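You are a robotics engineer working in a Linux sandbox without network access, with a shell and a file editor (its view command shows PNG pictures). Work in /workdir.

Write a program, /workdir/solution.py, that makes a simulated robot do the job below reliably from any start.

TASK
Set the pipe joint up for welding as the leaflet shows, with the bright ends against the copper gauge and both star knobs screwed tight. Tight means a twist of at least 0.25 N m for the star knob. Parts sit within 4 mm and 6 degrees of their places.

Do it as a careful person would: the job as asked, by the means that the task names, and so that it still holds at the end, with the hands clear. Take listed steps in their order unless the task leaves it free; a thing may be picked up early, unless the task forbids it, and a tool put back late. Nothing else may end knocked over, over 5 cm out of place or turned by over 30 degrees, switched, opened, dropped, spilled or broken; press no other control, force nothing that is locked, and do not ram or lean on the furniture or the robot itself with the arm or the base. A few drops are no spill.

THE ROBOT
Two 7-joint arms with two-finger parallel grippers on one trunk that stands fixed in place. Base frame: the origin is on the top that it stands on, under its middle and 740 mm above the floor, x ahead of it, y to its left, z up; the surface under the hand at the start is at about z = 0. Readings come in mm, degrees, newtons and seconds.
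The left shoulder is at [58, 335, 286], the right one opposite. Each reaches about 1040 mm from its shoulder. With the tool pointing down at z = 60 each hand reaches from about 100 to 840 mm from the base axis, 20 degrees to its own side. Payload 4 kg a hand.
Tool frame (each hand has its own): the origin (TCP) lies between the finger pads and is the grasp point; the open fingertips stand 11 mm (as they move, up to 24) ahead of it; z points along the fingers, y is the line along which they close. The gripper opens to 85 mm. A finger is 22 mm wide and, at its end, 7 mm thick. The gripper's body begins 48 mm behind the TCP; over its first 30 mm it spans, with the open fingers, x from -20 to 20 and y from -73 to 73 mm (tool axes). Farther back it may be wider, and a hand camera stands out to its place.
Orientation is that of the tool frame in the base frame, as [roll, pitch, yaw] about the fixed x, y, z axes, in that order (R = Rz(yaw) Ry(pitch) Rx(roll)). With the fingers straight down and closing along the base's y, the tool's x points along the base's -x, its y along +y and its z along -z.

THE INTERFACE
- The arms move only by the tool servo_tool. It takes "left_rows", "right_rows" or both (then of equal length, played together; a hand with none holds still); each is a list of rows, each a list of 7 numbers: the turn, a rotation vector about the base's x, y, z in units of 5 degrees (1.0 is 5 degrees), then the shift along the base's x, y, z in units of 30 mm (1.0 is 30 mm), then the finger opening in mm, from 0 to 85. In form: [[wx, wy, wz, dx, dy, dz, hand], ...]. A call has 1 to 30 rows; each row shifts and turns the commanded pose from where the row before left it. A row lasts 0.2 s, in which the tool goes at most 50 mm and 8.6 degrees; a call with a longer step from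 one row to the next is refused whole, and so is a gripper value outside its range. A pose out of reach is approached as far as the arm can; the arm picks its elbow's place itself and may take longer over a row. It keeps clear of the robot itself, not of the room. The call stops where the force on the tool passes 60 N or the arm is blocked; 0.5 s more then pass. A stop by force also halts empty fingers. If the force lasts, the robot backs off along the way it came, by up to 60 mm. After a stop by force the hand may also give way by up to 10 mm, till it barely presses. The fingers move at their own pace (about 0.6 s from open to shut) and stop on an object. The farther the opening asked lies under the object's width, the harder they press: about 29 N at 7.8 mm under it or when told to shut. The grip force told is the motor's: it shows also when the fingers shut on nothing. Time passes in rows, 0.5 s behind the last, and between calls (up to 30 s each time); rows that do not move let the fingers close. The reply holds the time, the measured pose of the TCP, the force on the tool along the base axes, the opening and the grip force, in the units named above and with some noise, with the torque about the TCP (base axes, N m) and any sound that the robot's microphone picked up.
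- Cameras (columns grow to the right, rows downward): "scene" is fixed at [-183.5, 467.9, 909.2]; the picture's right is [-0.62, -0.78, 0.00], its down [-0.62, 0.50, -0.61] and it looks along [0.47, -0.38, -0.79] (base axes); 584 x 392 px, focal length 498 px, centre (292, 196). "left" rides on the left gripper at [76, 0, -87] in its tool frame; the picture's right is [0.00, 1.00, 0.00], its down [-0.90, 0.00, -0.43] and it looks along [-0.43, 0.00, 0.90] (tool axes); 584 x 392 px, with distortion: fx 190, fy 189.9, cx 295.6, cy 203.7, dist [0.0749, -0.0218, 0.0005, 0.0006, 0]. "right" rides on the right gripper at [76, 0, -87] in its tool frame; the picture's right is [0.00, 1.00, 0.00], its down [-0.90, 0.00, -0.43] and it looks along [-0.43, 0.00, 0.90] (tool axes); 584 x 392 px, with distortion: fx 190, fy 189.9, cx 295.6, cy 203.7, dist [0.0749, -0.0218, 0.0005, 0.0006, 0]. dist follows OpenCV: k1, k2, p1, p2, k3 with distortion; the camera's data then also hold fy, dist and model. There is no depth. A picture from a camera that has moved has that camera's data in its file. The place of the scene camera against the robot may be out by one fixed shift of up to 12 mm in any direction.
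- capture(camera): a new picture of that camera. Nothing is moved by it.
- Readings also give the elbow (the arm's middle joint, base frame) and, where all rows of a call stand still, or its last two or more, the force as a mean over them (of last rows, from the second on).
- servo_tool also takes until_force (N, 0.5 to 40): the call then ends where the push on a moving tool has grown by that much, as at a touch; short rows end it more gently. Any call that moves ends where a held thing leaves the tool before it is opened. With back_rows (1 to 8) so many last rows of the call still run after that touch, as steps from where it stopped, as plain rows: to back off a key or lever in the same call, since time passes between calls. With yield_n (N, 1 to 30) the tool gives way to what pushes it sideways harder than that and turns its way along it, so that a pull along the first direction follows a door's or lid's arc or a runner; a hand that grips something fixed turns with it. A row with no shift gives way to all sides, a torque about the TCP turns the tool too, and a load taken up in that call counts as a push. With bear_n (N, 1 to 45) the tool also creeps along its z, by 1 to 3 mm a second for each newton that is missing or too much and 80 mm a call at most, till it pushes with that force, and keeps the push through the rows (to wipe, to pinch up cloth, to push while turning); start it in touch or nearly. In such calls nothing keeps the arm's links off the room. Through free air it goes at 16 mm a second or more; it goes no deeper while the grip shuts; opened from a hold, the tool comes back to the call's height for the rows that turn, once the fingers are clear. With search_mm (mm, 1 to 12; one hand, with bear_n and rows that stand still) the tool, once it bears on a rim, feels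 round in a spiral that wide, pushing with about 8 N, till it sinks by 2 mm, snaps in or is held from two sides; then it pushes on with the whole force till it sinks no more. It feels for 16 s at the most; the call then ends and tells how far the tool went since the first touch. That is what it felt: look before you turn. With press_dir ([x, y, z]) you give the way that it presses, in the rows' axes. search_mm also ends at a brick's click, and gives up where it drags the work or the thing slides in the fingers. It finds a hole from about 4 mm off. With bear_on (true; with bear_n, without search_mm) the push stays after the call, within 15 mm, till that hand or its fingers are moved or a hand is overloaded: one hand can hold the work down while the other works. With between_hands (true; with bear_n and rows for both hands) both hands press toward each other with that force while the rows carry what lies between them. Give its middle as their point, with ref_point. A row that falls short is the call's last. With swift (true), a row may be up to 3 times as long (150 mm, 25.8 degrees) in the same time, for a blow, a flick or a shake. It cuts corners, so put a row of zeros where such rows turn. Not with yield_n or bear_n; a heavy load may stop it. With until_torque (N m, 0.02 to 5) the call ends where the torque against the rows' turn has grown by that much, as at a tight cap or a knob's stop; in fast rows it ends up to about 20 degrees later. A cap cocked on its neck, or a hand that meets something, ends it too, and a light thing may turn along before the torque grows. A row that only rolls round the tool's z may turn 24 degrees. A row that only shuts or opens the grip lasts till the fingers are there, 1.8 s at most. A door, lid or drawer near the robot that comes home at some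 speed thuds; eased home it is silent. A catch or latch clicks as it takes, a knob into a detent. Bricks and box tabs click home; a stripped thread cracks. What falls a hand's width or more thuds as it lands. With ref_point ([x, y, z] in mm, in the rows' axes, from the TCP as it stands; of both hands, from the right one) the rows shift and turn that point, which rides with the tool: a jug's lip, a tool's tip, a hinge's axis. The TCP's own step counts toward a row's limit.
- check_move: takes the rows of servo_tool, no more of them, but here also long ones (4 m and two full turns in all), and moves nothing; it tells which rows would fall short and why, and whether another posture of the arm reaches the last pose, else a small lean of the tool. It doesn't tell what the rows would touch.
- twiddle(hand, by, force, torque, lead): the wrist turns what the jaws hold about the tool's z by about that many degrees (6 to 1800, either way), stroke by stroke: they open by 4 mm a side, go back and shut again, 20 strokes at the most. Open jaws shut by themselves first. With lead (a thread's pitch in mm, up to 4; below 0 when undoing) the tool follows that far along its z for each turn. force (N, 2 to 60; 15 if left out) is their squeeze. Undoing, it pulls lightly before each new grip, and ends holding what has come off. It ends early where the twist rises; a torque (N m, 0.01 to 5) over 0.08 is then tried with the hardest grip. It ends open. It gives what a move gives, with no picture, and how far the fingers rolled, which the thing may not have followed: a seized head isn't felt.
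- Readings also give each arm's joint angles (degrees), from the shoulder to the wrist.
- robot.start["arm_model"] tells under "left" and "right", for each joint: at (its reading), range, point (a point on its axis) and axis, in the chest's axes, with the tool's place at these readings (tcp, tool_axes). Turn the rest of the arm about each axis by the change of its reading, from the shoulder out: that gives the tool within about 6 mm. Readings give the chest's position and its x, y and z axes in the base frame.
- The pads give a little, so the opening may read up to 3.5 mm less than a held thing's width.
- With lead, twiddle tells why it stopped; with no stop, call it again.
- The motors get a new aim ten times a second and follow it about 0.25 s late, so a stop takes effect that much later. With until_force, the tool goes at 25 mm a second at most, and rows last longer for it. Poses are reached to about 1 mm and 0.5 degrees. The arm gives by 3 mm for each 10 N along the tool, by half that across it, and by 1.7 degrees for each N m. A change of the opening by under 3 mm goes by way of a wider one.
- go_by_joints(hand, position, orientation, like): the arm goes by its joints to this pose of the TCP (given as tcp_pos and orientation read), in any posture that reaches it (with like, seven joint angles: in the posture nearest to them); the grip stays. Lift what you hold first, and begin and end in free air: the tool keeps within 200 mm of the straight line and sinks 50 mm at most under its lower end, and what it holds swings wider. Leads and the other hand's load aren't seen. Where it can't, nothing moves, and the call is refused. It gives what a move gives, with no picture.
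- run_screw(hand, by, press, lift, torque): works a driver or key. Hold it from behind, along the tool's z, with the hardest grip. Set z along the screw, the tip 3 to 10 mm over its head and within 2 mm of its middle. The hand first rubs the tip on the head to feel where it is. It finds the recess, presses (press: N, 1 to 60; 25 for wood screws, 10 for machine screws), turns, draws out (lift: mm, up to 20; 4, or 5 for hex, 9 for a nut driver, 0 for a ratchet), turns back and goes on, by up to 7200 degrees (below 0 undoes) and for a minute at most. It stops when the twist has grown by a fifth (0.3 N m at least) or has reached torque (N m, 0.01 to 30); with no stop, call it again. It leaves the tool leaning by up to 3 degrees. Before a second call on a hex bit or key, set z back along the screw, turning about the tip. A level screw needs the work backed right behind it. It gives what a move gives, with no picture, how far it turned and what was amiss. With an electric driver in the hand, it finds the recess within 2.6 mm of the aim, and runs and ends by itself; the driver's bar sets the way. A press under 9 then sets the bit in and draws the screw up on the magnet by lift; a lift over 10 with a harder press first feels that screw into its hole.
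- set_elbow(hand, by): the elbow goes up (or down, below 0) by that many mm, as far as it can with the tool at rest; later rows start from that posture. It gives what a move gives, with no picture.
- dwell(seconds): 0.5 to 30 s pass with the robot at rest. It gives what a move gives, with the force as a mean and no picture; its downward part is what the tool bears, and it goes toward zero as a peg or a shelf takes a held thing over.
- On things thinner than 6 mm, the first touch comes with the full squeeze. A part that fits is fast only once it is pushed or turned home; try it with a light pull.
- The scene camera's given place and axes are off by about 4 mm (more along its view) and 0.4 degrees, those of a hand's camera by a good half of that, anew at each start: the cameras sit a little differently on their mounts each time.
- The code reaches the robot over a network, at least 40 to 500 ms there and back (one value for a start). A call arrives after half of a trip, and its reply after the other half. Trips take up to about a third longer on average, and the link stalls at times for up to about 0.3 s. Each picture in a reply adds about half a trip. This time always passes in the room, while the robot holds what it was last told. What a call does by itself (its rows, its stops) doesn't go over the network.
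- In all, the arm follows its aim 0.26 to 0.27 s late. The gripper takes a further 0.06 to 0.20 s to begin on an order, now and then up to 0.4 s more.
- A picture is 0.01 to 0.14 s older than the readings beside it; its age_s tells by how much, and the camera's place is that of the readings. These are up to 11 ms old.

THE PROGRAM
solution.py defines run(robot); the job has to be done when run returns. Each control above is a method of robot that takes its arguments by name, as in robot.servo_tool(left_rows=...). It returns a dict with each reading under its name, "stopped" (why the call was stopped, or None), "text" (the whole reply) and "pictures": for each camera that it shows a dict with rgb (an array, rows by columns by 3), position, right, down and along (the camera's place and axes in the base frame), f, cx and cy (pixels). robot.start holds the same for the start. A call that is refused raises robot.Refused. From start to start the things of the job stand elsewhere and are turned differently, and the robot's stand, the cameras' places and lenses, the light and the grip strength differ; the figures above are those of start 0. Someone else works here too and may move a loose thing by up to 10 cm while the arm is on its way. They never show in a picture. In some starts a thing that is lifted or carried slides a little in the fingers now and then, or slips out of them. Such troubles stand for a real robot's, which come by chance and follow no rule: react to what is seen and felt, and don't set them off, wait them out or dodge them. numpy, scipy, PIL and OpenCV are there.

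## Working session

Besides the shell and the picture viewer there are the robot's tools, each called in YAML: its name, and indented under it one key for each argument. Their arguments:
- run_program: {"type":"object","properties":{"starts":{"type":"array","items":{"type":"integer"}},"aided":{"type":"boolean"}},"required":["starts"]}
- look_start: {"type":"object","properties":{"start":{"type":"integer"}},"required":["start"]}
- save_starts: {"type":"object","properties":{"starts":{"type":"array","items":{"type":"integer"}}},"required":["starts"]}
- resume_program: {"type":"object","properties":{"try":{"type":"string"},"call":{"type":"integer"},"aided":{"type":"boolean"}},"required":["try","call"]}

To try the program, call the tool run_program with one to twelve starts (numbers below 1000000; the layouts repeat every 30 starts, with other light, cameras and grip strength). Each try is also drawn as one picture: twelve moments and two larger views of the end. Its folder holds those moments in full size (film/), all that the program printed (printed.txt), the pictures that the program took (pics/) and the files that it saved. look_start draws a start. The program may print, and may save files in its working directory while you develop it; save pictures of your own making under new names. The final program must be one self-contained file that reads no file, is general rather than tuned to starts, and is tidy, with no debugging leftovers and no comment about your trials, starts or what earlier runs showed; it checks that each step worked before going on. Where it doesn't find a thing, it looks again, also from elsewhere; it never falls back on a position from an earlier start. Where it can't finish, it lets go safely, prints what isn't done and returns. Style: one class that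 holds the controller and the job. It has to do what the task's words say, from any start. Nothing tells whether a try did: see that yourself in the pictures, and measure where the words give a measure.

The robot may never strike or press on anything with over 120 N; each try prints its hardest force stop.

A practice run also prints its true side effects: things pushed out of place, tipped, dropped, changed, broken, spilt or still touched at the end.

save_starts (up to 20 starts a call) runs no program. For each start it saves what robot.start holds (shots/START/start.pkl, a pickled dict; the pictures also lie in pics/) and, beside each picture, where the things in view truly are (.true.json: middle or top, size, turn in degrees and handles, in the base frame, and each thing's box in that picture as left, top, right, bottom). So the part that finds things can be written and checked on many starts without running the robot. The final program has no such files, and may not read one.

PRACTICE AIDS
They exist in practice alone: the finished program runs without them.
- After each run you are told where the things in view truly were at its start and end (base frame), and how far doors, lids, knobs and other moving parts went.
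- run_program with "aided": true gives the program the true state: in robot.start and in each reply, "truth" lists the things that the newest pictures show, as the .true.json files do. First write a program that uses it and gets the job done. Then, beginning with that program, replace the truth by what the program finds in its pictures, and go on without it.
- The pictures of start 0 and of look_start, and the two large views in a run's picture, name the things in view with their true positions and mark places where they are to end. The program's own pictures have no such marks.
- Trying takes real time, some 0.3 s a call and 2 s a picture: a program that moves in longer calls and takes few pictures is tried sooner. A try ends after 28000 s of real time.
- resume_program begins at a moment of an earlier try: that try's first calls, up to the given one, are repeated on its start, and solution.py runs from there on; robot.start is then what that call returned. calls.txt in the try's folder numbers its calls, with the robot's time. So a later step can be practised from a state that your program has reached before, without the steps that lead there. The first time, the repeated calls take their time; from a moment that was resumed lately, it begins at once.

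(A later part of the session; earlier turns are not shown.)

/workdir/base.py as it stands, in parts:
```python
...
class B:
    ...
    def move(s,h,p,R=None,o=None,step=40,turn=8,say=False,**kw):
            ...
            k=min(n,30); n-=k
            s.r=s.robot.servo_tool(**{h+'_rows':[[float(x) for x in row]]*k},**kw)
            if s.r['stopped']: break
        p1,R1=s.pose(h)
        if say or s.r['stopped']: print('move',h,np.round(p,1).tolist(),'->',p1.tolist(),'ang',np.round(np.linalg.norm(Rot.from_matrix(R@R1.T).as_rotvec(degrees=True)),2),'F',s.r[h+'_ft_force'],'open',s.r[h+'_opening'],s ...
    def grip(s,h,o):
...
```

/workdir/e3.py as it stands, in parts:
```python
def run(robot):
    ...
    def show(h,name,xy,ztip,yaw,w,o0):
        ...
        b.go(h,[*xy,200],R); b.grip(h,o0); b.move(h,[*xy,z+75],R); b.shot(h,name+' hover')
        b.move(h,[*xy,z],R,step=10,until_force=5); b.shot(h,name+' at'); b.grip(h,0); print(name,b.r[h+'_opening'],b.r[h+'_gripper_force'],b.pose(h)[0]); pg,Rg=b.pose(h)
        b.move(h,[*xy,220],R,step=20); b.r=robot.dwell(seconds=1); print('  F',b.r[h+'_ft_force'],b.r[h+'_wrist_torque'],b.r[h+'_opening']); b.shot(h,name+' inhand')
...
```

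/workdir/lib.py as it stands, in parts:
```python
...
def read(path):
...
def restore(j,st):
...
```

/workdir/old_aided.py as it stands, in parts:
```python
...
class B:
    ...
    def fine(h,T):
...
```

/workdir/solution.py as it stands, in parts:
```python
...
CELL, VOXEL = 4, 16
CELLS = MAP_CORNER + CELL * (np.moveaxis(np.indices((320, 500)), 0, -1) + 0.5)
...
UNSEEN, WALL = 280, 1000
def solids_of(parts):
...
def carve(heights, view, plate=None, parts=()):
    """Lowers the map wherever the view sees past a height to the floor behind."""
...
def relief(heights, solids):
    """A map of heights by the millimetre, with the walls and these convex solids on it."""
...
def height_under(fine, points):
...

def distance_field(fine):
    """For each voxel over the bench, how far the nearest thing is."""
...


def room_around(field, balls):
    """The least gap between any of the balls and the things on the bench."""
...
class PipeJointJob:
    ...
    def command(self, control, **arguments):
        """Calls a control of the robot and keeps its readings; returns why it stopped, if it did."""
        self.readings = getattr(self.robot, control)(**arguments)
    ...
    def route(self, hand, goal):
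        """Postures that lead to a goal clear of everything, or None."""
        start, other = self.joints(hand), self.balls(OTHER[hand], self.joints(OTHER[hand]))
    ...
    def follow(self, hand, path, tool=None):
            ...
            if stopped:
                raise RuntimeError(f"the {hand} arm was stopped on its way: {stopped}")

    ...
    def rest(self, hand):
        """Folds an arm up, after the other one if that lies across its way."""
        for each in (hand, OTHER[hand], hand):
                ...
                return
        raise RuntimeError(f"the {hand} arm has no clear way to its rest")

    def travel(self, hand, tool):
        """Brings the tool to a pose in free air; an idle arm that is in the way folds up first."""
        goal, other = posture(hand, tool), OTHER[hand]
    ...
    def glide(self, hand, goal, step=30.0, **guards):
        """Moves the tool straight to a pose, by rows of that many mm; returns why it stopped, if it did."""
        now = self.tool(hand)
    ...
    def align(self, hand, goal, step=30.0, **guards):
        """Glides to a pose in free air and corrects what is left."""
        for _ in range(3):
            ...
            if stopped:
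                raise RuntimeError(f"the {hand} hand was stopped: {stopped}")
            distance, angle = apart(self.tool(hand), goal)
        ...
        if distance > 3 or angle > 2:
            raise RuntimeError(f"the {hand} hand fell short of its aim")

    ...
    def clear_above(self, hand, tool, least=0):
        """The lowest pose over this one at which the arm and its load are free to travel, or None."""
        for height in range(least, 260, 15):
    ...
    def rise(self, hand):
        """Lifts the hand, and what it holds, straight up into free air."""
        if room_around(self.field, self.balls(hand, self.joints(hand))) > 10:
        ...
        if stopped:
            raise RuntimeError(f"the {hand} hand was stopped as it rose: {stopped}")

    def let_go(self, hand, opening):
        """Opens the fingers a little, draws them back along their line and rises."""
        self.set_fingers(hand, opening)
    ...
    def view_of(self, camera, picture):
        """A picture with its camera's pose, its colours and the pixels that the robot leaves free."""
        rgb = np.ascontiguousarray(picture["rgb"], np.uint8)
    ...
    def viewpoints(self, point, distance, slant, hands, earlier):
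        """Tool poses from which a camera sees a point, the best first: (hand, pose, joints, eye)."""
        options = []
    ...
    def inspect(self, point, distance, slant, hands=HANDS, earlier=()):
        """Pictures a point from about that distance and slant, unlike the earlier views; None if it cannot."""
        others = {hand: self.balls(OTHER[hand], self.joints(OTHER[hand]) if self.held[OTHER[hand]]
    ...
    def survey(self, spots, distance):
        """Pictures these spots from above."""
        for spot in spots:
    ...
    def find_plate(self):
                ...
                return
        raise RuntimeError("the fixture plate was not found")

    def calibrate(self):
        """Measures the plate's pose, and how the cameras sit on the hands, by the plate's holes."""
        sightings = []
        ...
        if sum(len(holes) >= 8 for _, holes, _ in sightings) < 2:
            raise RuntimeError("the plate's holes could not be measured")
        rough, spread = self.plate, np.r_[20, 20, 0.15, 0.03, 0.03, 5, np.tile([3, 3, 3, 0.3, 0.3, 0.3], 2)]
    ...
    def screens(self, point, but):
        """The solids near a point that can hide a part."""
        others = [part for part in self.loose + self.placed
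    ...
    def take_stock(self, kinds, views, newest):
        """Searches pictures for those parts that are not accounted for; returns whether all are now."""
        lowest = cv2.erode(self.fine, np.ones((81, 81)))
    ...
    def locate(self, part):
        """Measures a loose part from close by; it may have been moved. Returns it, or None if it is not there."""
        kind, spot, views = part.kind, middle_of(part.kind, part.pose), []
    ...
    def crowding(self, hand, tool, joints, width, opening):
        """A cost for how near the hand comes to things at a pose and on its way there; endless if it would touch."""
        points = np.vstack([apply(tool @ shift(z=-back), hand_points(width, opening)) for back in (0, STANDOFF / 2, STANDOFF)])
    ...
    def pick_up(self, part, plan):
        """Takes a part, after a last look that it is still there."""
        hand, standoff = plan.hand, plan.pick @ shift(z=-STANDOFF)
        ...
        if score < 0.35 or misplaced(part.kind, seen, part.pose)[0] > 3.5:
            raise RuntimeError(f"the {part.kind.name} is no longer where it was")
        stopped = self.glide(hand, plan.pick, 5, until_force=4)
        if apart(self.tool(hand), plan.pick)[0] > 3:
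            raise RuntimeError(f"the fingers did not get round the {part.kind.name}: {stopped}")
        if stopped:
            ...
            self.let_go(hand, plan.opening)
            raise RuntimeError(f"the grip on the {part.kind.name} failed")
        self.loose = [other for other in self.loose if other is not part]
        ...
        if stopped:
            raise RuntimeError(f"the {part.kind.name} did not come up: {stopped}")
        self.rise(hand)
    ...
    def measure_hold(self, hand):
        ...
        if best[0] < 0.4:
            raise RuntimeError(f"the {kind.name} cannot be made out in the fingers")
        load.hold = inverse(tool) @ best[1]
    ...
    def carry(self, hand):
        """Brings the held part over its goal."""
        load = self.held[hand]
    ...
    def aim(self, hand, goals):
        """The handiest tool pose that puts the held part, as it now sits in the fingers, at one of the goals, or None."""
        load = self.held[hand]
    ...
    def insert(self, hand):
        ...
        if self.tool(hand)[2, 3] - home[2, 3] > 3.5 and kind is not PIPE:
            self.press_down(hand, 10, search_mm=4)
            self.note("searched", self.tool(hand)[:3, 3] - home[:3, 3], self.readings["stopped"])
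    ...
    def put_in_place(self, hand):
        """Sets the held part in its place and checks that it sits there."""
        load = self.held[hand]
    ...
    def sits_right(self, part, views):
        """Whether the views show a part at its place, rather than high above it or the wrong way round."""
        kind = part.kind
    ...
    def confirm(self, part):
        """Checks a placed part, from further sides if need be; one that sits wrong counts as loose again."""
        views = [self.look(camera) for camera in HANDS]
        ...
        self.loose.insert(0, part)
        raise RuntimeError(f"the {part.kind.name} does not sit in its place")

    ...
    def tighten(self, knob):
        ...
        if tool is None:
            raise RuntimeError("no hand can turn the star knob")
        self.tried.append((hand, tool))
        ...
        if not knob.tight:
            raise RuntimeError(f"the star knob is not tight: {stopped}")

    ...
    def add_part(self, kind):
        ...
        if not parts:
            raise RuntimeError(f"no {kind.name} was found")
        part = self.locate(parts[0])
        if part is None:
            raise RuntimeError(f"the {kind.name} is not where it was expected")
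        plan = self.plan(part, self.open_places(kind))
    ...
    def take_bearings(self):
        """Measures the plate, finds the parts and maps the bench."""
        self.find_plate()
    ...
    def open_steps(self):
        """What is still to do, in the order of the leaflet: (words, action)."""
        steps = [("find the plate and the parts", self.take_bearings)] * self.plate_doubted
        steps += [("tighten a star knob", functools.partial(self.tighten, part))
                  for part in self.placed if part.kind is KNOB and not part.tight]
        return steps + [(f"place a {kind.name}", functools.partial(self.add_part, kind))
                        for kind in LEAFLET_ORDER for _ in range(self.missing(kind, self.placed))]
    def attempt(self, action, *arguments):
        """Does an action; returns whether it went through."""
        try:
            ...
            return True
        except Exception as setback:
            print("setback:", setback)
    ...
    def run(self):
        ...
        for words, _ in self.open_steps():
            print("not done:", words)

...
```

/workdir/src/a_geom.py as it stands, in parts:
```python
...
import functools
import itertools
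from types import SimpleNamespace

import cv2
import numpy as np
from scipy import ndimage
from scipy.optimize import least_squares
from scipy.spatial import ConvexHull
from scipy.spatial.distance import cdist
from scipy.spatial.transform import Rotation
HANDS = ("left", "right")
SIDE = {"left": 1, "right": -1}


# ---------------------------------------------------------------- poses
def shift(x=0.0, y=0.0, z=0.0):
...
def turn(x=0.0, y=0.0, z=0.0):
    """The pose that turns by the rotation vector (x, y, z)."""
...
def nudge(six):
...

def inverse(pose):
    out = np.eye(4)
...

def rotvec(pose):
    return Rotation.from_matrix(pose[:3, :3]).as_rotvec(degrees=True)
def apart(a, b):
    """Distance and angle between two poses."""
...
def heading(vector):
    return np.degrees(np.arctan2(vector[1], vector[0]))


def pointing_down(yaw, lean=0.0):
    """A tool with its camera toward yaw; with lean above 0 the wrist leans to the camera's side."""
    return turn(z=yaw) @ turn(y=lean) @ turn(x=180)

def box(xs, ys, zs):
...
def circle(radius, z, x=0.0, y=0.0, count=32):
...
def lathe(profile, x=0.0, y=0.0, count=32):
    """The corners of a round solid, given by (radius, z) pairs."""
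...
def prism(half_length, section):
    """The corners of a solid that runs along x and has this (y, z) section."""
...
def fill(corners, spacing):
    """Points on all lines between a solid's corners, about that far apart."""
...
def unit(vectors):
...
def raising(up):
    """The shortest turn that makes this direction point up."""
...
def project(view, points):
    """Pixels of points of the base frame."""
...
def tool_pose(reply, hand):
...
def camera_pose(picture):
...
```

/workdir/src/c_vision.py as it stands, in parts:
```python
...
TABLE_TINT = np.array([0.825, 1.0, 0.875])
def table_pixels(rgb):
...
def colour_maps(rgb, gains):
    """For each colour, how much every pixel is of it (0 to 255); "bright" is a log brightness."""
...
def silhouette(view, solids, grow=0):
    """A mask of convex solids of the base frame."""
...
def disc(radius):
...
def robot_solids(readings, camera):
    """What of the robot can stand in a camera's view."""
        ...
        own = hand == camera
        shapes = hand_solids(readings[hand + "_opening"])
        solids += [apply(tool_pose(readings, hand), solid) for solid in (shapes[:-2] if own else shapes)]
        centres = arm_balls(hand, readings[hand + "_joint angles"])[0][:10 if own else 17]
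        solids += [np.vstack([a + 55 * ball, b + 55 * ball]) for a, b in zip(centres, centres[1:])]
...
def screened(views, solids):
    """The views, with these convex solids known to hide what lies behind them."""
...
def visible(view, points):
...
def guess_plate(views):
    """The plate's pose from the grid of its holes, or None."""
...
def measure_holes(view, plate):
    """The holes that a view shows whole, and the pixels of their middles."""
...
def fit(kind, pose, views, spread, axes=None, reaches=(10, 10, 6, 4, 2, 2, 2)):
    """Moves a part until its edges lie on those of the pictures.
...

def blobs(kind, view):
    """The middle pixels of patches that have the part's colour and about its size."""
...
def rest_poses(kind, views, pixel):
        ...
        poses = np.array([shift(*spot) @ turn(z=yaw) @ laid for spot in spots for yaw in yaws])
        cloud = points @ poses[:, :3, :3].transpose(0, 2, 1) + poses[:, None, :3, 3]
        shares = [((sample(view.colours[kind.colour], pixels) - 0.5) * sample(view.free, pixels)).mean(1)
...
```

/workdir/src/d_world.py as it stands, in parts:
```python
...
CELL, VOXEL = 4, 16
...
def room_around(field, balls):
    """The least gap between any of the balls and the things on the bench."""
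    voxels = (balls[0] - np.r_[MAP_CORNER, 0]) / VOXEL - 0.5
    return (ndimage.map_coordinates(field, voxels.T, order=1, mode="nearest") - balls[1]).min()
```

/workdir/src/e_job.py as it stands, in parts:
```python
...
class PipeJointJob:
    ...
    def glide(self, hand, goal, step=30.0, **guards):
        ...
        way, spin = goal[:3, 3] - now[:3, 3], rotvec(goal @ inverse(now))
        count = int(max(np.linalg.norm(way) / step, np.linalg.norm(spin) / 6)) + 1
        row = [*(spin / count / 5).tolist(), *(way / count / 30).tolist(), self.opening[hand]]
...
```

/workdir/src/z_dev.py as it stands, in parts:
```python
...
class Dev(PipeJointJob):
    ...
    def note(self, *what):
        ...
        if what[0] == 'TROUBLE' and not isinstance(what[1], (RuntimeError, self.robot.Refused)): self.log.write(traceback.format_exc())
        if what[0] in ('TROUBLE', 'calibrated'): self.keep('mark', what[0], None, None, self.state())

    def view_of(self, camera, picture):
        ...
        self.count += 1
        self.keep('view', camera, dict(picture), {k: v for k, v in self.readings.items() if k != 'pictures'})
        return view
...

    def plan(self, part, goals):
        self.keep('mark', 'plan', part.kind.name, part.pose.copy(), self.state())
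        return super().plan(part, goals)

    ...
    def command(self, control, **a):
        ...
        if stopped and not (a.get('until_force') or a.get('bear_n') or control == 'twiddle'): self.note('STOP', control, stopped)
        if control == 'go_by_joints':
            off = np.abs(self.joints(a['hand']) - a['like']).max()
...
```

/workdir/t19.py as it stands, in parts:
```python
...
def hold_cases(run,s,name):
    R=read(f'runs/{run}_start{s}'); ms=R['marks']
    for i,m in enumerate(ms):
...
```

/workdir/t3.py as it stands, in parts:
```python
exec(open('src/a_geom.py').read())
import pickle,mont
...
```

```bash
cd /workdir && rm -rf /tmp/src_v2 && cp -r src /tmp/src_v2 && python3 - <<'EOF'
import re
p='src/a_geom.py'; s=open(p).read()
s=s.replace('''from scipy.optimize import least_squares
''','''from scipy.optimize import least_squares
from scipy.sparse.csgraph import dijkstra
''')
s=s.replace('''import numpy as np
from scipy import''','''import numpy as np
from numpy.linalg import inv, norm
from scipy import''')
a=s.index('def inverse(pose)'); b=s.index('def rotvec')
s=s[:a]+'''def about(axis, angles):
    """Poses that turn about the x, y or z axis (0, 1 or 2) by these angles."""
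    angles, a, b = np.radians(angles), (axis + 1) % 3, (axis + 2) % 3
    poses = np.zeros(np.shape(angles) + (4, 4)) + np.eye(4)
    poses[..., a, a] = poses[..., b, b] = np.cos(angles)
    poses[..., b, a], poses[..., a, b] = np.sin(angles), -np.sin(angles)
    return poses


def apply(pose, points):
    """Points moved by a pose; many poses give as many sets of points."""
    offset = pose[:3, 3] if pose.ndim == 2 else pose[..., None, :3, 3]
    return np.asarray(points, float) @ pose[..., :3, :3].swapaxes(-1, -2) + offset


'''+s[b:]
s=s.replace('''    return np.degrees(np.arctan2(vector[1], vector[0]))
''','''    return np.degrees(np.arctan2(vector[..., 1], vector[..., 0]))


def angle_of(cosine):
    return np.degrees(np.arccos(np.clip(cosine, -1, 1)))
''')
s=s.replace('''    return turn(z=yaw) @ turn(y=lean) @ turn(x=180)''','''    return about(2, yaw) @ about(1, lean) @ turn(x=180)''')
open(p,'w').write(s)
EOF
cat > src/b_models.py <<'EOF'


# ---------------------------------------------------------------- the robot

UPPER_ARM, FOREARM, WRIST_TO_TCP = 420.8, 314.4, 309.4
SHOULDER = {hand: np.array([60.0, 330.0 * SIDE[hand], 286.0]) for hand in HANDS}
JOINT_LIMITS = np.array([165, 115, 175, 142, 160, 113, 155])
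FOLDED = np.array([0, -8, 0, 58, 0, 112, 0.0])
STANDS = [lathe([(48, 0), (48, 330)], *SHOULDER[hand][:2], count=16) for hand in HANDS] + [
    lathe([(35, 0), (35, 1000)], count=16), lathe([(52, 0), (52, 105)], count=16), box((-90, 78), (-30, 30), (95, 130))]
CAMERA_IN_TOOL = shift(76, 0, -87) @ turn(y=-25.5) @ turn(z=90)


def fingertip(opening):
    """How far the fingertips stand ahead of the TCP; they swing forward as they close."""
    return np.sqrt(57.15 ** 2 - (opening / 2 - 4.9) ** 2) - 32.4


def hand_solids(opening):
    """The hand as convex solids in the tool frame: five to a finger, two of its body, its camera and the wrist."""
    y, z = opening / 2, fingertip(opening)
    finger = [prism(11, [(y, z), (y + 7, z), (y + 7, z - 40), (y, z - 40)]),
              prism(10.5, [(y + 7, z - 7), (y + 13, z - 10), (y + 14, z - 40), (y + 7, z - 40)]),
              prism(14, [(y, z - 38), (y + 14, z - 35), (y + 31, z - 47), (y + 31, z - 58), (y, z - 52)]),
              prism(14, [(y + 31, z - 50), (y + 15, z - 55), (45, -100), (72, -95)]),
              prism(20, [(y, z - 42), (y + 15, z - 42), (24, -85), (4, -85)])]
    return finger + [solid * (1, -1, 1) for solid in finger] + [
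        lathe([(28, -66), (44, -80), (46, -200)], count=8), box((-20, 20), (-32, 32), (-50, -80)),
        box((30, 95), (-18, 18), (-72, -125)), box((0, 80), (-48, 48), (-140, -180))]


@functools.lru_cache(maxsize=None)
def hand_points(width, opening):
    """Points all over the hand as it closes from an opening to a width."""
    wide, narrow = hand_solids(opening), hand_solids(width)
    return np.vstack([fill(solid, 6) for solid in wide[:10] + narrow[:1] + narrow[5:6]]
                     + [fill(solid, 16) for solid in wide[10:]])


def arm_frames(hand, joints):
    """The poses of elbow, wrist and tool for one or many sets of joint angles."""
    angles, spin = np.moveaxis(joints, -1, 0), SIDE[hand]
    frames = [shift(*SHOULDER[hand]) @ about(2, -spin * angles[0])]
    for bend, twist, length in zip(angles[1::2], angles[2::2], (UPPER_ARM, FOREARM, WRIST_TO_TCP)):
        frames.append(frames[-1] @ about(1, bend) @ about(2, spin * twist) @ shift(z=length))
    return frames[1], frames[2], frames[3] @ turn(z=180)


def posture(hand, tools):
    """The joint angles that reach one or many tool poses with the elbow straight up; NaN where none do."""
    reach, spin = tools[..., :3, 3] - WRIST_TO_TCP * tools[..., :3, 2] - SHOULDER[hand], SIDE[hand]
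    length, azimuth = norm(reach, axis=-1), heading(reach)
    elbow = angle_of((length ** 2 - UPPER_ARM ** 2 - FOREARM ** 2) / (2 * UPPER_ARM * FOREARM))
    shoulder = angle_of(reach[..., 2] / length) - angle_of(
        (length ** 2 + UPPER_ARM ** 2 - FOREARM ** 2) / (2 * length * UPPER_ARM))
    wrist = about(1, -shoulder - elbow) @ about(2, -azimuth) @ tools @ turn(z=180)
    bend = angle_of(wrist[..., 2, 2])
    joints = np.stack([-spin * azimuth, shoulder, 0 * bend, elbow, spin * heading(wrist[..., :2, 2]),
                       bend, spin * heading(wrist[..., 2, :2] * (-1, 1))], -1)
    valid = (elbow > 20) & (bend > 12) & (norm(reach[..., :2], axis=-1) > 120) & (np.abs(joints) < JOINT_LIMITS).all(-1)
    return np.where(valid[..., None], joints, np.nan)


def strain(joints):
    """A cost that grows as a posture nears the ends of the joints or a stretched elbow or wrist."""
    base, _, _, elbow, roll, bend, spin = np.abs(np.moveaxis(joints, -1, 0))
    over = np.array([spin - 100, roll - 80, 3 * (elbow - 132), 1.5 * (45 - elbow), 2 * (25 - bend), base - 90])
    return np.where(np.isnan(base), np.inf, ((over.clip(0) / 30) ** 2).sum(0))


def awkwardness(hand, tools):
    """A cost of tool poses that grows as they lean and as they strain the arm; endless out of reach."""
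    lean, roll = angle_of(-tools[..., 2, 2]), 90 - angle_of(tools[..., 2, 1])
    cost = (lean / 35) ** 2 + (roll / 20) ** 2 + ((lean - 65).clip(0) / 10) ** 2
    return np.where(lean < 93, cost + strain(posture(hand, tools)), np.inf)


def arm_balls(hand, joints):
    """The arm as balls, for one or many postures: their centres and radii. The last six make up the hand."""
    elbow, wrist, tool = arm_frames(hand, joints)
    centres = [apply(elbow, np.linspace((0, 0, -UPPER_ARM), (0, 0, 0), 8)),
               apply(wrist, np.linspace((0, 0, -FOREARM), (0, 0, 0), 7)[1:]),
               apply(tool, [(0, 0, -266), (0, 0, -223), (0, 0, -180), (0, 0, -5), (0, 38, -65), (0, -38, -65),
                            (0, 0, -125), (70, 0, -95), (35, 0, -160)])]
    return np.concatenate(centres, -2), np.r_[np.full(17, 55.0), 45, 40, 40, 48, 32, 55]


def gap_between(first, second):
    """The least gap between one or many sets of balls and another set."""
    distance = norm(first[0][..., None, :] - second[0], axis=-1)
    return (distance - first[1][:, None] - second[1]).min((-1, -2))


def waypoints(hand, start, goal):
    """Postures by which an arm may travel: its start, its goal, both lifted, and others high over the bench."""
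    ends = np.array([start, goal])
    lifted = [posture(hand, shift(z=height) @ arm_frames(hand, ends)[2]) for height in (70, 150)]
    shapes = [FOLDED] + [posture(hand, shift(*SHOULDER[hand][:2]) @ shift(out, 0, height) @ pointing_down(90))
                         for out, height in ((280, 450), (340, 360), (460, 280), (460, 420), (600, 260))]
    others = [np.r_[base, shape[1:6], spin]
              for base, shape, spin in itertools.product([*ends[:, 0], *range(-90, 121, 30)], shapes, ends[:, 6])]
    postures = np.vstack([ends, *lifted, others])
    return postures[np.isfinite(postures[:, 1])]


# ---------------------------------------------------------------- the fixture and its parts

PLATE_TOP = 30.0
BOARD_TOP = 9.0
HOLDER_TOP = 23.0
PLATE = box((-75, 105), (-150, 150), (-PLATE_TOP, 0))
HOLES = box((-50, 0, 50), range(-125, 126, 50), (0,))
HOLE_RADIUS = 8.0
FITTINGS = [box((-20, 20), (-6, 6), (0, 14))] + [
    lathe([(radius, 0), (radius, top)], x, y)
    for y in (-50, 50) for radius, x, top in ((4, 45, 90), (11, 85, 60), (4, 85, 75))]
THREAD_PITCH = 1.25
THREAD_TRAVEL = 7.8
KNOB_TORQUE = 0.4


def ring_mark(bright, dark, facing):
    """A round edge on a part's surface: a circle on its bright side, one on its dark side."""
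    return SimpleNamespace(points=(bright + dark) / 2, inward=bright - dark,
                           facing=np.broadcast_to(np.array(facing, float), bright.shape))


def peg(x=0.0):
    return lathe([(6, -16), (7.5, -14.5), (7.5, 0)], x)


def holds_of(grips, points):
    """The ways to hold a part made of these points: costs, widths, the tool in its frame, the corners of the hand."""
    options = []
    for frame, width, depth, cost in grips:
        solids = hand_solids(width + 8)
        palm = [ConvexHull(solid).equations for solid in solids[2:5] + solids[7:]]
        for lean, flip, less in itertools.product(range(-180, 180, 15), (0, 180), (0, 4, 8)):
            tool = frame @ turn(y=lean) @ pointing_down(flip) @ shift(z=depth - less - fingertip(width))
            local = apply(inv(tool), points)
            if all((local @ planes[:, :3].T + planes[:, 3]).max(1).min() > 2 for planes in palm):
                options.append((cost + (less / 4) ** 2, width, tool, np.vstack(hand_solids(width))))
    return SimpleNamespace(**dict(zip(("costs", "widths", "tools", "corners"), map(np.array, zip(*options)))))


def make_kind(name, solids, grips, rests, falls, twins, places, entry, marks=(), is_round=False):
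    """One kind of part.

    solids: (convex solid, colour) pairs. grips: (frame whose y axis joins the pads, width, depth of the
    fingertips, cost). rests: the directions of its own frame that may point up when it is put down; falls: those
    that can do so besides. twins: the turns that leave it alike. places: where it belongs on the plate. entry: how
    far it sinks into its place.
    """
    body = [solid for solid, colour in solids if colour == solids[0][1]]
    filling = np.vstack([fill(solid[::1 + 3 * is_round], 9) for solid in body])
    corners = np.vstack([solid for solid, _ in solids])
    return SimpleNamespace(name=name, solids=solids, colour=solids[0][1], marks=marks, corners=corners,
                           filling=filling, middle=(filling.min(0) + filling.max(0)) / 2, is_round=is_round,
                           holds=holds_of(grips, np.vstack([filling, corners])), rests=np.array(rests, float),
                           ups=unit(np.array(rests + falls, float)), twins=np.array(twins), places=places, entry=entry)


ALL_ROUND = about(2, np.arange(0, 360, 15))
END_FOR_END = [np.eye(4), turn(z=180)]

VEE = make_kind(
    "vee block",
    [(prism(35, [(0, 0), (25 * s, 0), (25 * s, 30), (21 * s, 30), (0, 9)]), "gold") for s in (1, -1)]
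    + [(peg(x), "grey") for x in (-25, 25)],
    grips=[(shift(x, 0, 17), 50, 10, (x / 18) ** 2) for x in (0, 9, 17, 23)]
    + [(shift(0, 14, 14) @ turn(z=90), 70, 9, 1.6)],
    rests=[(0, 0, 1), (0, 1, 0), (1, 0, 0)], falls=[(0, 0.64, 0.77), (0, 0, -1)], twins=END_FOR_END,
    places=[shift(y=y) @ turn(z=90) for y in (50, -50)], entry=16)
PIN = make_kind(
    "stop pin", [(lathe([(12, 0), (12, 39), (8.3, 46)]), "red"), (peg(), "grey")],
    grips=[(shift(z=26), 24, 8, 0), (shift(z=33), 24, 7, 1.5), (shift(z=12), 24, 7, 1.5),
           (shift(z=15) @ turn(x=90), 62, 8, 3)],
    rests=[(1, 0, 0)], falls=[(0, 0, 1), (0, 0, -1)], twins=ALL_ROUND,
    places=[shift(y=y) for y in (125, -125)], entry=16, is_round=True)
GAUGE = make_kind(
    "gauge", [(box((-15, 15), (-1.5, 1.5), (0, 95)), "copper")],
    grips=[(shift(z=82), 3, 11, 0), (shift(z=82) @ turn(z=90), 30, 11, 1), (shift(z=74) @ turn(z=90), 30, -3.5, 5)],
    rests=[(0, 1, 0)], falls=[(0, 0, 1)], twins=END_FOR_END + [shift(z=95) @ turn(x=180), shift(z=95) @ turn(y=180)],
    places=[np.eye(4)], entry=14)
PIPE = make_kind(
    "pipe", [(lathe([(21, -55), (21, 53), (18.5, 55)]), "grey")],
    marks=[ring_mark(circle(21, 37.5), circle(21, 36.5), circle(1, 0))],
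    grips=[(shift(z=z), 42, 7, (z / 18) ** 2) for z in (0, -8, -15, -22, -40, 22, 40)],
    rests=[(1, 0, 0)], falls=[(0, 0, 1), (0, 0, -1)], twins=ALL_ROUND,
    places=[shift(0, 56.5 * s, 39.2) @ turn(x=90 * s) for s in (1, -1)], entry=31, is_round=True)
STRAP = make_kind(
    "clamp strap", [(box((-56, 56), (-12, 12), (0, 12)), "blue")],
    marks=[ring_mark(circle(5.3, z, x), circle(4.3, z, x), (0, 0, z - 6)) for x in (4, 44) for z in (0, 12)],
    grips=[(shift(x, 0, 6), 24, 8, (x / 18) ** 2) for x in (-4, -30, 24)] + [(shift(-4, 0, 6) @ turn(x=90), 12, 8, 1)],
    rests=[(0, 0, 1)], falls=[(0, 1, 0)], twins=[np.eye(4), shift(z=12) @ turn(x=180)],
    places=[shift(41, y, 61) for y in (50, -50)], entry=30)
KNOB = make_kind(
    "star knob", [(lathe([(17.5, 6), (18.7, 8), (18.7, 20), (17.5, 22)]), "grey"), (lathe([(9, 0), (9, 6)]), "grey")],
    marks=[ring_mark(circle(a, 22), circle(b, 22), (0, 0, 1)) for a, b in ((4.4, 3.4), (5.4, 6.4))],
    grips=[(shift(z=14), 38, 8, 0), (shift(z=9), 38, 8, 3)],
    rests=[(0, 0, 1), (1, 0, 0)], falls=[(0.57, 0, 0.82), (0, 0, -1)], twins=ALL_ROUND,
    places=[shift(45, y, 80.5) for y in (50, -50)], entry=9, is_round=True)
LEAFLET_ORDER = (VEE, PIN, GAUGE, PIPE, STRAP, KNOB)


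def middle_of(kind, pose):
    return apply(pose, kind.middle)


def lying(kind, up):
    """A part's pose with this direction of its frame up, on the ground and with its middle over the origin."""
    pose = raising(up) @ shift(*-kind.middle)
    return shift(z=-apply(pose, kind.corners)[:, 2].min()) @ pose


def levelled(kind, pose):
    """Of all the poses that a round part seems to have, the one with its y axis level."""
    return pose @ turn(z=heading(pose[2, :2])) if kind.is_round else pose


def misplaced(kind, pose, goal):
    """How far, in mm and degrees, a part is from a goal, allowing for its symmetry."""
    distance = norm(middle_of(kind, pose) - middle_of(kind, goal))
    if kind.is_round:
        return distance, angle_of(pose[:3, 2] @ goal[:3, 2])
    return distance, min(apart(pose @ twin, goal)[1] for twin in kind.twins)


def overlap(first, second):
    """Whether two parts would fill the same space."""
    close = cdist(*(apply(part.pose, part.kind.filling) for part in (first, second))) < 6
    between = middle_of(first.kind, first.pose) - middle_of(second.kind, second.pose)
    return max(close.any(0).mean(), close.any(1).mean()) > 0.25 or norm(between) < 18


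def cheapest_chain(costs, fees, ends):
    """The cheapest way to take a part from pose 0 to one of the ends, by one grasp or by several in turn.

    costs[pose, grasp] is what a grasp costs at a pose, fees[grasp] what it costs in itself. Returns the sum
    and the (pose, grasp) pairs of picking up and putting down.
    """
    value = np.where(ends, 0, np.inf)
    for _ in range(4):
        value = np.minimum(value, (costs + fees + (costs + value[:, None]).min(0)).min(1))
    onward, chain, pose = costs + value[:, None], [], 0
    while 0 < value[pose] < np.inf:
        grasp = (costs[pose] + fees + onward.min(0)).argmin()
        chain += [(pose, grasp), (onward[:, grasp].argmin(), grasp)]
        pose = chain[-1][0]
    return value[0], chain
EOF
sed -i 's/np\.linalg\.norm(/norm(/g; s/\binverse(/inv(/g' src/a_geom.py src/c_vision.py src/d_world.py src/e_job.py
python3 - <<'EOF'
p='/workdir/src/c_vision.py'; s=open(p).read()
s=s.replace('''    """The least gap between any of the balls and the things on the bench."""
    voxels = (balls[0] - np.r_[MAP_CORNER, 0]) / VOXEL - 0.5
    return (ndimage.map_coordinates(field, voxels.T, order=1, mode="nearest") - balls[1]).min()''','''    """The least gap between one or many sets of balls and the things on the bench."""
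    voxels = np.moveaxis((balls[0] - np.r_[MAP_CORNER, 0]) / VOXEL - 0.5, -1, 0)
    return (ndimage.map_coordinates(field, voxels, order=1, mode="nearest") - balls[1]).min(-1)''')
s=s.replace("cloud = points @ poses[:, :3, :3].transpose(0, 2, 1) + poses[:, None, :3, 3]","cloud = apply(poses, points)")
open(p,'w').write(s)
EOF
cat > t23.py <<'EOF'
import time,glob
t=time.time()
old={}
for f in sorted(glob.glob('/tmp/src_v2/[ab]_*.py')): exec(open(f).read(),old)
t=time.time()
for f in sorted(glob.glob('src/[ab]_*.py')): exec(open(f).read())
print('import',time.time()-t,[(k.name,len(k.holds.costs)) for k in LEAFLET_ORDER])
rng=np.random.default_rng(0)
T=np.array([shift(*rng.uniform((0,-600,0),(700,600,400)))@pointing_down(rng.uniform(0,360),rng.uniform(-90,90))@turn(x=rng.uniform(-20,20)) for _ in range(2000)])
for h in HANDS:
    J=posture(h,T); bad=0; e=0
    for t_,j in zip(T,J):
        o=old['posture'](h,t_)
        if (o is None)!=np.isnan(j[0]): bad+=1
        elif o is not None: e=max(e,abs(o-j).max(),abs(old['arm_balls'](h,o)[0]-arm_balls(h,j)[0]).max(),abs(old['strain'](o)-strain(j)))
    ok=np.isfinite(J[:,0]); print(h,bad,e,ok.mean(),abs(arm_frames(h,J[ok])[2]-T[ok]).max(),posture(h,T[0]),arm_balls(h,J[ok])[0].shape, waypoints(h,J[ok][0],J[ok][1]).shape)
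EOF
python3 t23.py; grep -l -i "refus" runs/011*/log.txt runs/011*/printed.txt; grep -h "posture off" runs/011*/log.txt | wc -l
```

```text
import 1.118669033050537 [('vee block', 608), ('stop pin', 576), ('gauge', 374), ('pipe', 780), ('clamp strap', 482), ('star knob', 288)]
left 0 0.26654884816559843 0.4205 7.389644451905042e-13 [nan nan nan nan nan nan nan] (841, 23, 3) (126, 7)
right 0 0.2665486626377742 0.404 9.663381206337363e-13 [ -0.72437178  75.50770719   0.          56.57382173 -11.30695945
 104.91753177   0.81043265] (808, 23, 3) (123, 7)
3
```

```bash
cd /workdir && python3 - <<'EOF'
p='src/b_models.py'; s=open(p).read()
s=s.replace('''                           filling=filling, middle=(filling.min(0) + filling.max(0)) / 2, is_round=is_round,
''','''                           bounds=box(*zip(corners.min(0), corners.max(0))), is_round=is_round,
                           filling=filling, middle=(filling.min(0) + filling.max(0)) / 2,
''')
open(p,'w').write(s)
EOF
cat > src/d_world.py <<'EOF'


# ---------------------------------------------------------------- the job

OTHER = {"left": "right", "right": "left"}
SIGHTS = unit(np.array([(u, v, 1) for u in (0, -0.6, 0.6) for v in (-0.15, -0.55)]))
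SURVEY = np.array([(-170, 0, 0), (-190, 300, 0), (-20, 420, 0), (130, 330, 0),
                   (110, 0, 0), (130, -330, 0), (-20, -420, 0), (-190, -300, 0)], float)
STANDOFF = 40
PUSH = 60
SURE = 0.62
MOVE_FEE = 8
PATIENCE = 24


class PipeJointJob:
    """Finds the fixture and its parts with the cameras and puts the joint together."""

    def __init__(self, robot):
        self.robot = robot
        self.readings = robot.start
        self.opening = dict.fromkeys(HANDS, 85.0)
        self.held = dict.fromkeys(HANDS)
        self.tints = {}
        self.mounts = {camera: np.eye(4) for camera in HANDS + ("scene",)}
        self.plate, self.has_bearings, self.sure = None, False, SURE
        self.loose, self.placed, self.decoys, self.tried = [], [], [], []
        self.heights = np.full(CELLS.shape[:2], UNSEEN, np.float32)
        self.views = [self.view_of(camera, picture) for camera, picture in robot.start["pictures"].items()]
        self.fine = self.field = self.margins = self.parking = None
        self.update_map(self.views)

EOF
cat > src/e_job.py <<'EOF'
    # ------------------------------------------------------------ moving

    def command(self, control, **arguments):
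        """Calls a control of the robot and keeps its readings; returns why it stopped, if it did."""
        self.readings = getattr(self.robot, control)(**arguments)
        return self.readings["stopped"]

    def tool(self, hand):
        return tool_pose(self.readings, hand)

    def joints(self, hand):
        return np.array(self.readings[hand + "_joint angles"], float)

    def balls(self, hand, joints=None):
        """An arm from above its shoulder on, with what it holds, as it stands or in one or many postures."""
        joints = self.joints(hand) if joints is None else joints
        centres, radii = arm_balls(hand, joints)
        load = self.held[hand]
        if load is not None:
            corners = apply(arm_frames(hand, joints)[2] @ load.hold, load.kind.bounds)
            centres, radii = np.concatenate([centres, corners], -2), np.r_[radii, np.full(8, 10)]
        return centres[..., 3:, :], radii[3:]

    def room_for(self, hand, joints, other):
        """The least gap between an arm and the room or the balls of the other arm."""
        balls = self.balls(hand, joints)
        return np.minimum(room_around(self.field, balls), gap_between(balls, other) - 15)

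    def route(self, hand, goal):
        """Postures that lead to a goal clear of everything, or None."""
        nodes, other = waypoints(hand, self.joints(hand), goal), self.balls(OTHER[hand])
        rooms = self.room_for(hand, nodes, other)

        def clear(steps, wanted):
            near_ends = rooms[:2] - 6 + wanted / 60 * np.abs(steps[:, None] - nodes[:2]).max(2)
            return self.room_for(hand, steps, other) > np.minimum(near_ends.min(1), wanted)

        for wanted in (20, 5) if rooms[1] > -10 else ():
            usable = clear(nodes, wanted)
            lengths = (cdist(nodes, nodes, w=(2, 2, 1, 1, 0.5, 0.5, 0.2)) + 30) * np.outer(usable, usable)
            for _ in range(150):
                following, path = dijkstra(lengths, indices=1, return_predecessors=True)[1], [0]
                if following[0] < 0:
                    break
                while path[-1] != 1:
                    path.append(following[path[-1]])
                blocked = [(a, b) for a, b in zip(path, path[1:]) if not clear(np.linspace(
                    nodes[a], nodes[b], int(np.abs(nodes[b] - nodes[a]).max() / 2.5) + 2), wanted).all()]
                if not blocked:
                    return nodes[path]
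                for a, b in blocked:
                    lengths[a, b] = lengths[b, a] = 0
        return None

    def follow(self, hand, path):
        """Goes through postures by the joints, in short hops."""
        for a, b in zip(path, path[1:]):
            for joints in np.linspace(a, b, int(np.abs(b - a)[:6].max() / 55) + 2)[1:]:
                pose = arm_frames(hand, joints)[2]
                angles = Rotation.from_matrix(pose[:3, :3]).as_euler("xyz", degrees=True)
                stopped = self.command("go_by_joints", hand=hand, position=pose[:3, 3].tolist(),
                                       orientation=angles.tolist(), like=joints.tolist())
                if stopped:
                    raise RuntimeError(f"the {hand} arm was stopped on its way: {stopped}")

    def rest(self, hand):
        """Folds an arm up, after the other one if that lies across its way."""
        for each in (hand, OTHER[hand], hand):
            done = np.abs(self.parking[each] - self.joints(each))[[1, 3, 5]].max() < 10
            path = None if done else self.route(each, self.parking[each])
            if path is not None:
                self.follow(each, path)
            if each == hand and (done or path is not None):
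                return
        raise RuntimeError(f"the {hand} arm has no clear way to its rest")

    def travel(self, hand, tool):
        """Brings the tool to a pose in free air; an idle arm that is in the way folds up first."""
        if tool is None:
            raise RuntimeError(f"there is no room for the {hand} hand")
        goal, other = posture(hand, tool), OTHER[hand]
        path = self.route(hand, goal)
        crowded = gap_between(self.balls(hand, goal), self.balls(other)) < 60
        crossed = (self.tool(other)[1, 3] - tool[1, 3]) * SIDE[hand] > 0
        if (path is None or crowded or crossed) and self.held[other] is None:
            self.rest(other)
            path = self.route(hand, goal)
        if path is None:
            raise RuntimeError(f"the {hand} arm has no clear way")
        self.follow(hand, path)

    def glide(self, hand, goal, step=30.0, **guards):
        """Moves the tool straight to a pose, by rows of that many mm; returns why it stopped, if it did."""
        now = self.tool(hand)
        way, spin = goal[:3, 3] - now[:3, 3], rotvec(goal @ inv(now))
        count = int(max(norm(way) / step, norm(spin) / 6)) + 1
        row = [*(spin / count / 5).tolist(), *(way / count / 30).tolist(), self.opening[hand]]
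        for done in range(0, count, 30):
            stopped = self.command("servo_tool", **{hand + "_rows": [row] * min(30, count - done)}, **guards)
            if stopped:
                return stopped
        return None

    def align(self, hand, goal, step=30.0, **guards):
        """Glides to a pose in free air and corrects what is left."""
        for _ in range(3):
            stopped = self.glide(hand, goal, step, **guards)
            if stopped:
                raise RuntimeError(f"the {hand} hand was stopped: {stopped}")
            distance, angle = apart(self.tool(hand), goal)
            if distance < 0.5 and angle < 0.35:
                return
        if distance > 3 or angle > 2:
            raise RuntimeError(f"the {hand} hand fell short of its aim")

    def set_fingers(self, hand, opening):
        self.opening[hand] = float(min(opening, 85))
        self.command("servo_tool", **{hand + "_rows": [[0, 0, 0, 0, 0, 0, self.opening[hand]]] * 2})

    def press_down(self, hand, force, **extras):
        rows = [[0, 0, 0, 0, 0, 0, self.opening[hand]]] * 4
        self.command("servo_tool", **{hand + "_rows": rows}, bear_n=force, press_dir=[0, 0, -1], **extras)

    def clear_above(self, hand, tool, least=0):
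        """The lowest pose over this one at which the arm and its load are free to travel, or None."""
        tools = np.array([shift(z=height) @ tool for height in range(least, 260, 15)])
        joints = posture(hand, tools)
        reached = np.logical_and.accumulate(np.isfinite(joints[:, 0]))
        free = room_around(self.field, self.balls(hand, joints[reached])) > 10
        return tools[free.argmax()] if free.any() else None

    def rise(self, hand):
        """Lifts the hand, and what it holds, straight up into free air."""
        if room_around(self.field, self.balls(hand)) > 5:
            return
        tool = self.tool(hand)
        above = self.clear_above(hand, tool)
        stopped = self.glide(hand, shift(z=80) @ tool if above is None else above, 20)
        if stopped:
            raise RuntimeError(f"the {hand} hand was stopped as it rose: {stopped}")

    def let_go(self, hand, opening):
        """Opens the fingers a little, draws them back along their line and rises."""
        self.set_fingers(hand, opening)
        self.held[hand] = None
        self.glide(hand, self.tool(hand) @ shift(z=-STANDOFF), 12)
        self.rise(hand)

    # ------------------------------------------------------------ looking

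    def view_of(self, camera, picture):
        """A picture with its camera's pose, its colours and the pixels that the robot leaves free."""
        rgb = np.ascontiguousarray(picture["rgb"], np.uint8)
        table = table_pixels(rgb)
        if len(table) > self.tints.get(camera, (200, None))[0]:
            colour = np.median(table, axis=0)
            self.tints[camera] = len(table), TABLE_TINT * colour[1] / colour
        lens = np.array([[picture["f"], 0, picture["cx"]], [0, picture.get("fy", picture["f"]), picture["cy"]], [0, 0, 1]])
        view = SimpleNamespace(camera=camera, rgb=rgb, screens=(), lens=lens, dist=np.array(picture.get("dist", np.zeros(5)), float),
                               nominal=camera_pose(picture), pose=camera_pose(picture) @ self.mounts[camera],
                               colours=colour_maps(rgb.astype(np.float32), self.tints.get(camera, (0, np.ones(3)))[1]))
        view.free = np.where(silhouette(view, robot_solids(self.readings, camera), 2), 0, 255).astype(np.uint8)
        return view

    def look(self, camera):
        return self.view_of(camera, self.robot.capture(camera=camera)["pictures"][camera])

    def viewpoints(self, point, distance, slant, hands, earlier):
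        """Tool poses from which a camera sees a point, the best first: (hand, pose, joints, eye)."""
        yaw, lean, sight, farther = (grid.ravel() for grid in np.meshgrid(
            range(0, 360, 30), range(-60, 46, 15), range(len(SIGHTS)), (1, 1.25, 1.6)))
        tools = pointing_down(yaw, lean)
        cameras = tools @ CAMERA_IN_TOOL
        rays = np.einsum("nij,nj->ni", cameras[:, :3, :3], SIGHTS[sight])
        eyes = point - distance * farther[:, None] * rays
        tools[:, :3, 3] = eyes - cameras[:, :3, 3]
        costs = ((angle_of(-rays[:, 2]) - slant) / 15) ** 2 + 3 * (1 - SIGHTS[sight, 2]) + (lean / 60) ** 2 + 5 * (farther - 1)
        for view in earlier:
            costs += 4 * np.exp(-(norm(rays - unit(point - view.pose[:3, 3]), axis=1) / 0.6) ** 2)
            costs += (cameras[:, :3, 0] @ view.pose[:3, 0]).clip(0) ** 2
        options = []
        for hand in hands:
            joints = posture(hand, tools)
            way = np.abs(joints - self.joints(hand))
            totals = costs + strain(joints) + way.max(1) / 120 + way[:, 0] / 60
            options += [(totals[i], hand, tools[i], joints[i], eyes[i]) for i in np.flatnonzero(totals < 20)]
        return [option[1:] for option in sorted(options, key=FIRST)]

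    def inspect(self, point, distance, slant, hands=HANDS, earlier=()):
        """Pictures a point from about that distance and slant, unlike the earlier views; None if it cannot."""
        others = {hand: self.balls(OTHER[hand], None if self.held[OTHER[hand]] else self.parking[OTHER[hand]]) for hand in hands}
        tries = 0
        for hand, tool, joints, eye in self.viewpoints(point, distance, slant, hands, earlier):
            line = np.linspace(eye, point + 100 * unit(eye - point), 12), np.zeros(12)
            hidden = (height_under(self.fine, line[0]) > np.maximum(line[0][:, 2], UNSEEN)).any()
            if hidden or gap_between(line, others[hand]) < 5 or self.room_for(hand, joints, others[hand]) < 15:
                continue
            try:
                self.travel(hand, tool)
                if self.held[OTHER[hand]] is None and gap_between(line, self.balls(OTHER[hand])) < 50:
                    self.rest(OTHER[hand])
                return self.look(hand)
            except (RuntimeError, self.robot.Refused) as trouble:
                tries += 1
                self.note(trouble)
                if tries > 3:
                    break
        return None

    def note(self, *what):
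        pass

    def update_map(self, views=(), without=None):
        """Takes new views into the map and puts the fixture and the parts on it; the fingers may come near one part."""
        parts = self.loose + self.placed
        for view in views:
            carve(self.heights, view, self.plate, parts)
        fixed = STANDS + [apply(self.plate, solid) for solid in [PLATE] + FITTINGS if self.plate is not None]
        self.fine = relief(self.heights, fixed + solids_of(part for part in parts if part is not without))
        self.field = distance_field(self.fine if without is None else relief(self.heights, fixed + solids_of(parts)))
        self.margins = list(itertools.accumulate((2, 3, 5), lambda fine, by: cv2.dilate(fine, disc(by)), initial=self.fine))[1:]
        folded = FOLDED + np.outer(range(-60, 41, 20), np.eye(7)[0])
        self.parking = {hand: folded[np.argmax(room_around(self.field, self.balls(hand, folded)).clip(max=30)
                                               - np.abs(folded[:, 0] + 20) / 10)] for hand in HANDS}

    def survey(self, spots, distance):
        """Pictures these spots from above."""
        for spot in spots:
            view = self.inspect(np.r_[spot[:2], 0], distance, 10)
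            if view is not None:
                self.views.append(view)
                self.update_map([view])

    def find_plate(self):
        for spots in ([], [(330, 0)], [(330, -300)], [(330, 300)], [(550, -150), (550, 150)]):
            self.survey(spots, 420)
            rough = guess_plate(self.views)
            if rough is None:
                continue
            self.survey([rough[:3, 3]], 380)
            self.plate = guess_plate(self.views[-1:])
            if self.plate is not None:
                self.update_map(self.views[-1:])
                return
        raise RuntimeError("the fixture plate was not found")

    def calibrate(self):
        """Measures the plate's pose, and how the cameras sit on the hands, by the plate's holes."""
        sightings = []
        for hand in HANDS:
            views = []
            for x, y in ((0, 0), (-20, 40), (-20, -40), (20, 0), (0, 0)):
                view = self.inspect(apply(self.plate, (x, y, 0)), 230, 20, [hand], views)
                if view is not None:
                    views.append(view)
                    sightings.append((view, *measure_holes(view, self.plate)))
                if sum(len(holes) >= 8 for each, holes, _ in sightings if each.camera == hand) == 3:
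                    break
            self.views += views
        if sum(len(holes) >= 8 for _, holes, _ in sightings) < 2:
            raise RuntimeError("the plate's holes could not be measured")
        rough, spread = self.plate, np.r_[20, 20, 0.15, 0.03, 0.03, 5, np.tile([3, 3, 3, 0.3, 0.3, 0.3], 2)]

        def misfit(values):
            self.plate = rough @ nudge(values[:6])
            self.mounts.update(left=nudge(values[6:12]), right=nudge(values[12:]))
            for view in self.views:
                view.pose = view.nominal @ self.mounts[view.camera]
            gaps = [(project(view, apply(self.plate, holes)) - pixels).ravel() for view, holes, pixels in sightings]
            return np.r_[np.concatenate(gaps) / 0.5, values / spread]

        solved = least_squares(misfit, np.zeros(18), loss="soft_l1", x_scale=spread)
        gaps = misfit(solved.x)
        self.note("calibrated", [len(h) for _, h, _ in sightings], solved.x, round(np.sqrt(np.mean(gaps[:-18] ** 2)) * 0.5, 2), self.plate[:3, 3], heading(self.plate[:2, 0]))

    def screens(self, point, but):
        """The solids near a point that can hide a part."""
        others = [part for part in self.loose + self.placed
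                  if all(part is not other for other in but) and norm(middle_of(part.kind, part.pose) - point) < 160]
        near_plate = norm(self.plate[:3, 3] - point) < 260
        return solids_of(others) + [apply(self.plate, solid) for solid in [PLATE] + FITTINGS if near_plate]

    def missing(self, kind, parts):
        return len(kind.places) - sum(part.kind is kind for part in parts)

    def take_stock(self, kinds, views, newest):
        """Searches pictures for those parts that are not accounted for; returns whether all are now."""
        lowest = cv2.erode(self.fine, np.ones((81, 81)))

        def could_lie_at(spot):
            return height_under(lowest, spot) <= PLATE_TOP + 1 and height_under(self.fine, spot) <= UNSEEN and (
                np.abs(apply(inv(self.plate), spot)[:2]) < (450, 700)).all()

        for kind in kinds:
            for part in search(kind, views, newest, could_lie_at) if self.missing(kind, self.loose + self.placed) else ():
                decoys = [decoy for decoy in self.decoys if decoy.kind is kind and part.score < 0.8]
                if part.score > self.sure and self.missing(kind, self.loose + self.placed) and not any(
                        overlap(part, other) for other in self.loose + self.placed + decoys):
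                    self.loose.insert(0, part)
                    self.note("found", kind.name, middle_of(kind, part.pose), round(part.score, 2))
        return not any(self.missing(kind, self.loose + self.placed) for kind in kinds)

    def hunt(self, kinds, views):
        """Adds pictures of the bench from ever new sides until all parts of these kinds are found; returns if they are."""
        newest = len(views)
        for spot in apply(self.plate, np.vstack([SURVEY, SURVEY])):
            if newest and self.take_stock(kinds, views, newest):
                return True
            view = self.inspect(spot, 330, 30, HANDS, nearest_views(views, spot, 3))
            newest = int(view is not None)
            views += [view] * newest
        return False

    def locate(self, part):
        """Measures a loose part from close by; it may have been moved."""
        kind, spot, views = part.kind, middle_of(part.kind, part.pose), []
        for _ in range(5):
            view = self.inspect(spot, 200, 30, HANDS, views[-2:])
            if view is None:
                break
            views.append(view)
            if len(views) < 2:
                continue
            alike = [other for other in self.loose if other.kind is kind]
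            found = search(kind, screened(views[-3:], self.screens(spot, alike)), 2, lambda at: norm(at - spot) < 190)
            self.note("locate", kind.name, spot, [(middle_of(kind, each.pose), round(each.score, 2)) for each in found[:3]])
            found = [each for each in found if each.score > self.sure and not any(
                overlap(each, other) for other in self.loose + self.placed if other is not part)]
            if not found:
                continue
            nearest = min(found, key=lambda each: norm(middle_of(kind, each.pose) - spot))
            moved = norm(middle_of(kind, nearest.pose) - spot)
            part.pose, spot = nearest.pose, middle_of(kind, nearest.pose)
            if moved < 40:
                self.refresh_map(part, views[-2:])
                return
            views = views[-1:]
        self.loose = [other for other in self.loose if other is not part]
        self.decoys.append(part)
        raise RuntimeError(f"the {kind.name} is not where it was expected")

    def refresh_map(self, part, views):
        """Maps the ground round a part anew, in case something has been put there."""
        near = np.nonzero(norm(CELLS - middle_of(part.kind, part.pose)[:2], axis=2) < 90)
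        ground = np.c_[CELLS[near], self.heights[near]]
        seen = tuple(index[np.all([visible(view, ground) for view in views], axis=0)] for index in near)
        self.heights[seen] = np.maximum(self.heights[seen], 45)
        self.update_map(views, without=part)

    # ------------------------------------------------------------ planning

    def crowding(self, hand, tool, width, opening):
        """A cost for how near the hand comes to things at a pose and on its way there; endless if it would touch."""
        points = np.vstack([apply(tool @ shift(z=-back), hand_points(width, opening)) for back in (0, STANDOFF / 2, STANDOFF)])
        free = sum(over(margin, points) for margin in self.margins)
        if not free or np.isnan(posture(hand, np.array([tool, shift(z=110) @ tool]))).any():
            return np.inf
        centres, radii = (values[3:] for values in arm_balls(hand, posture(hand, tool)))
        if (room_around(self.field, (centres[:-7], radii[:-7])) < 5
                or gap_between((centres, radii), arm_balls(OTHER[hand], self.parking[OTHER[hand]])) < 10
                or self.clear_above(hand, tool @ shift(z=-STANDOFF)) is None):
            return np.inf
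        tried = sum(4 for other, pose in self.tried if other == hand and np.less(apart(pose, tool), (8, 20)).all())
        return (3, 0.7, 0)[free - 1] + tried

    def best_stance(self, hand, tools, width, spares, extras=0):
        """The cheapest of these tool poses in which the hand fits: (cost, pose, opening); the cost is endless if none is."""
        costs, best = awkwardness(hand, tools) + extras, (np.inf, None, None)
        for index, (rank, spare) in itertools.product(np.argsort(costs), enumerate(spares)):
            cost, opening = costs[index] + rank ** 2, min(width + spare, 85)
            if cost < best[0]:
                best = min(best, (cost + self.crowding(hand, tools[index], width, opening), tools[index], opening), key=FIRST)
        return best

    def rough_costs(self, kind, pose):
        """The least that each grasp (all holds of one hand, then of the other) can cost on a part at a pose."""
        tools = pose @ kind.twins[:, None] @ kind.holds.tools
        twins, holds = np.nonzero(tools[..., 2, 2] < 0.05)
        costs = np.full((2, *tools.shape[:2]), np.inf)
        costs[:, twins, holds] = [awkwardness(hand, tools[twins, holds]) for hand in HANDS]
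        twins, holds = np.nonzero(np.isfinite(costs).any(0))
        costs[:, twins, holds] += np.where(over(self.margins[0], apply(tools[twins, holds], kind.holds.corners[holds])), 0, np.inf)
        return costs.min(1).ravel()

    def first_move(self, part, rests, limit):
        """The first of the cheapest moves that take a part to an open place, by way of these rests if need be."""
        kind, holds, places = part.kind, part.kind.holds, self.open_places(part.kind)
        poses, ends = [part.pose] + places + rests, [False] + [True] * len(places) + [False] * len(rests)
        grasps = list(itertools.product(HANDS, range(len(holds.costs))))
        fees = [MOVE_FEE + holds.costs[hold] + norm(part.pose[:2, 3] - SHOULDER[hand][:2]) / 250 for hand, hold in grasps]
        costs, stances = np.array([self.rough_costs(kind, pose) for pose in poses]), {}
        while True:
            total, chain = cheapest_chain(costs, np.array(fees), ends)
            unchecked = [step for step in chain if step not in stances]
            if total > limit:
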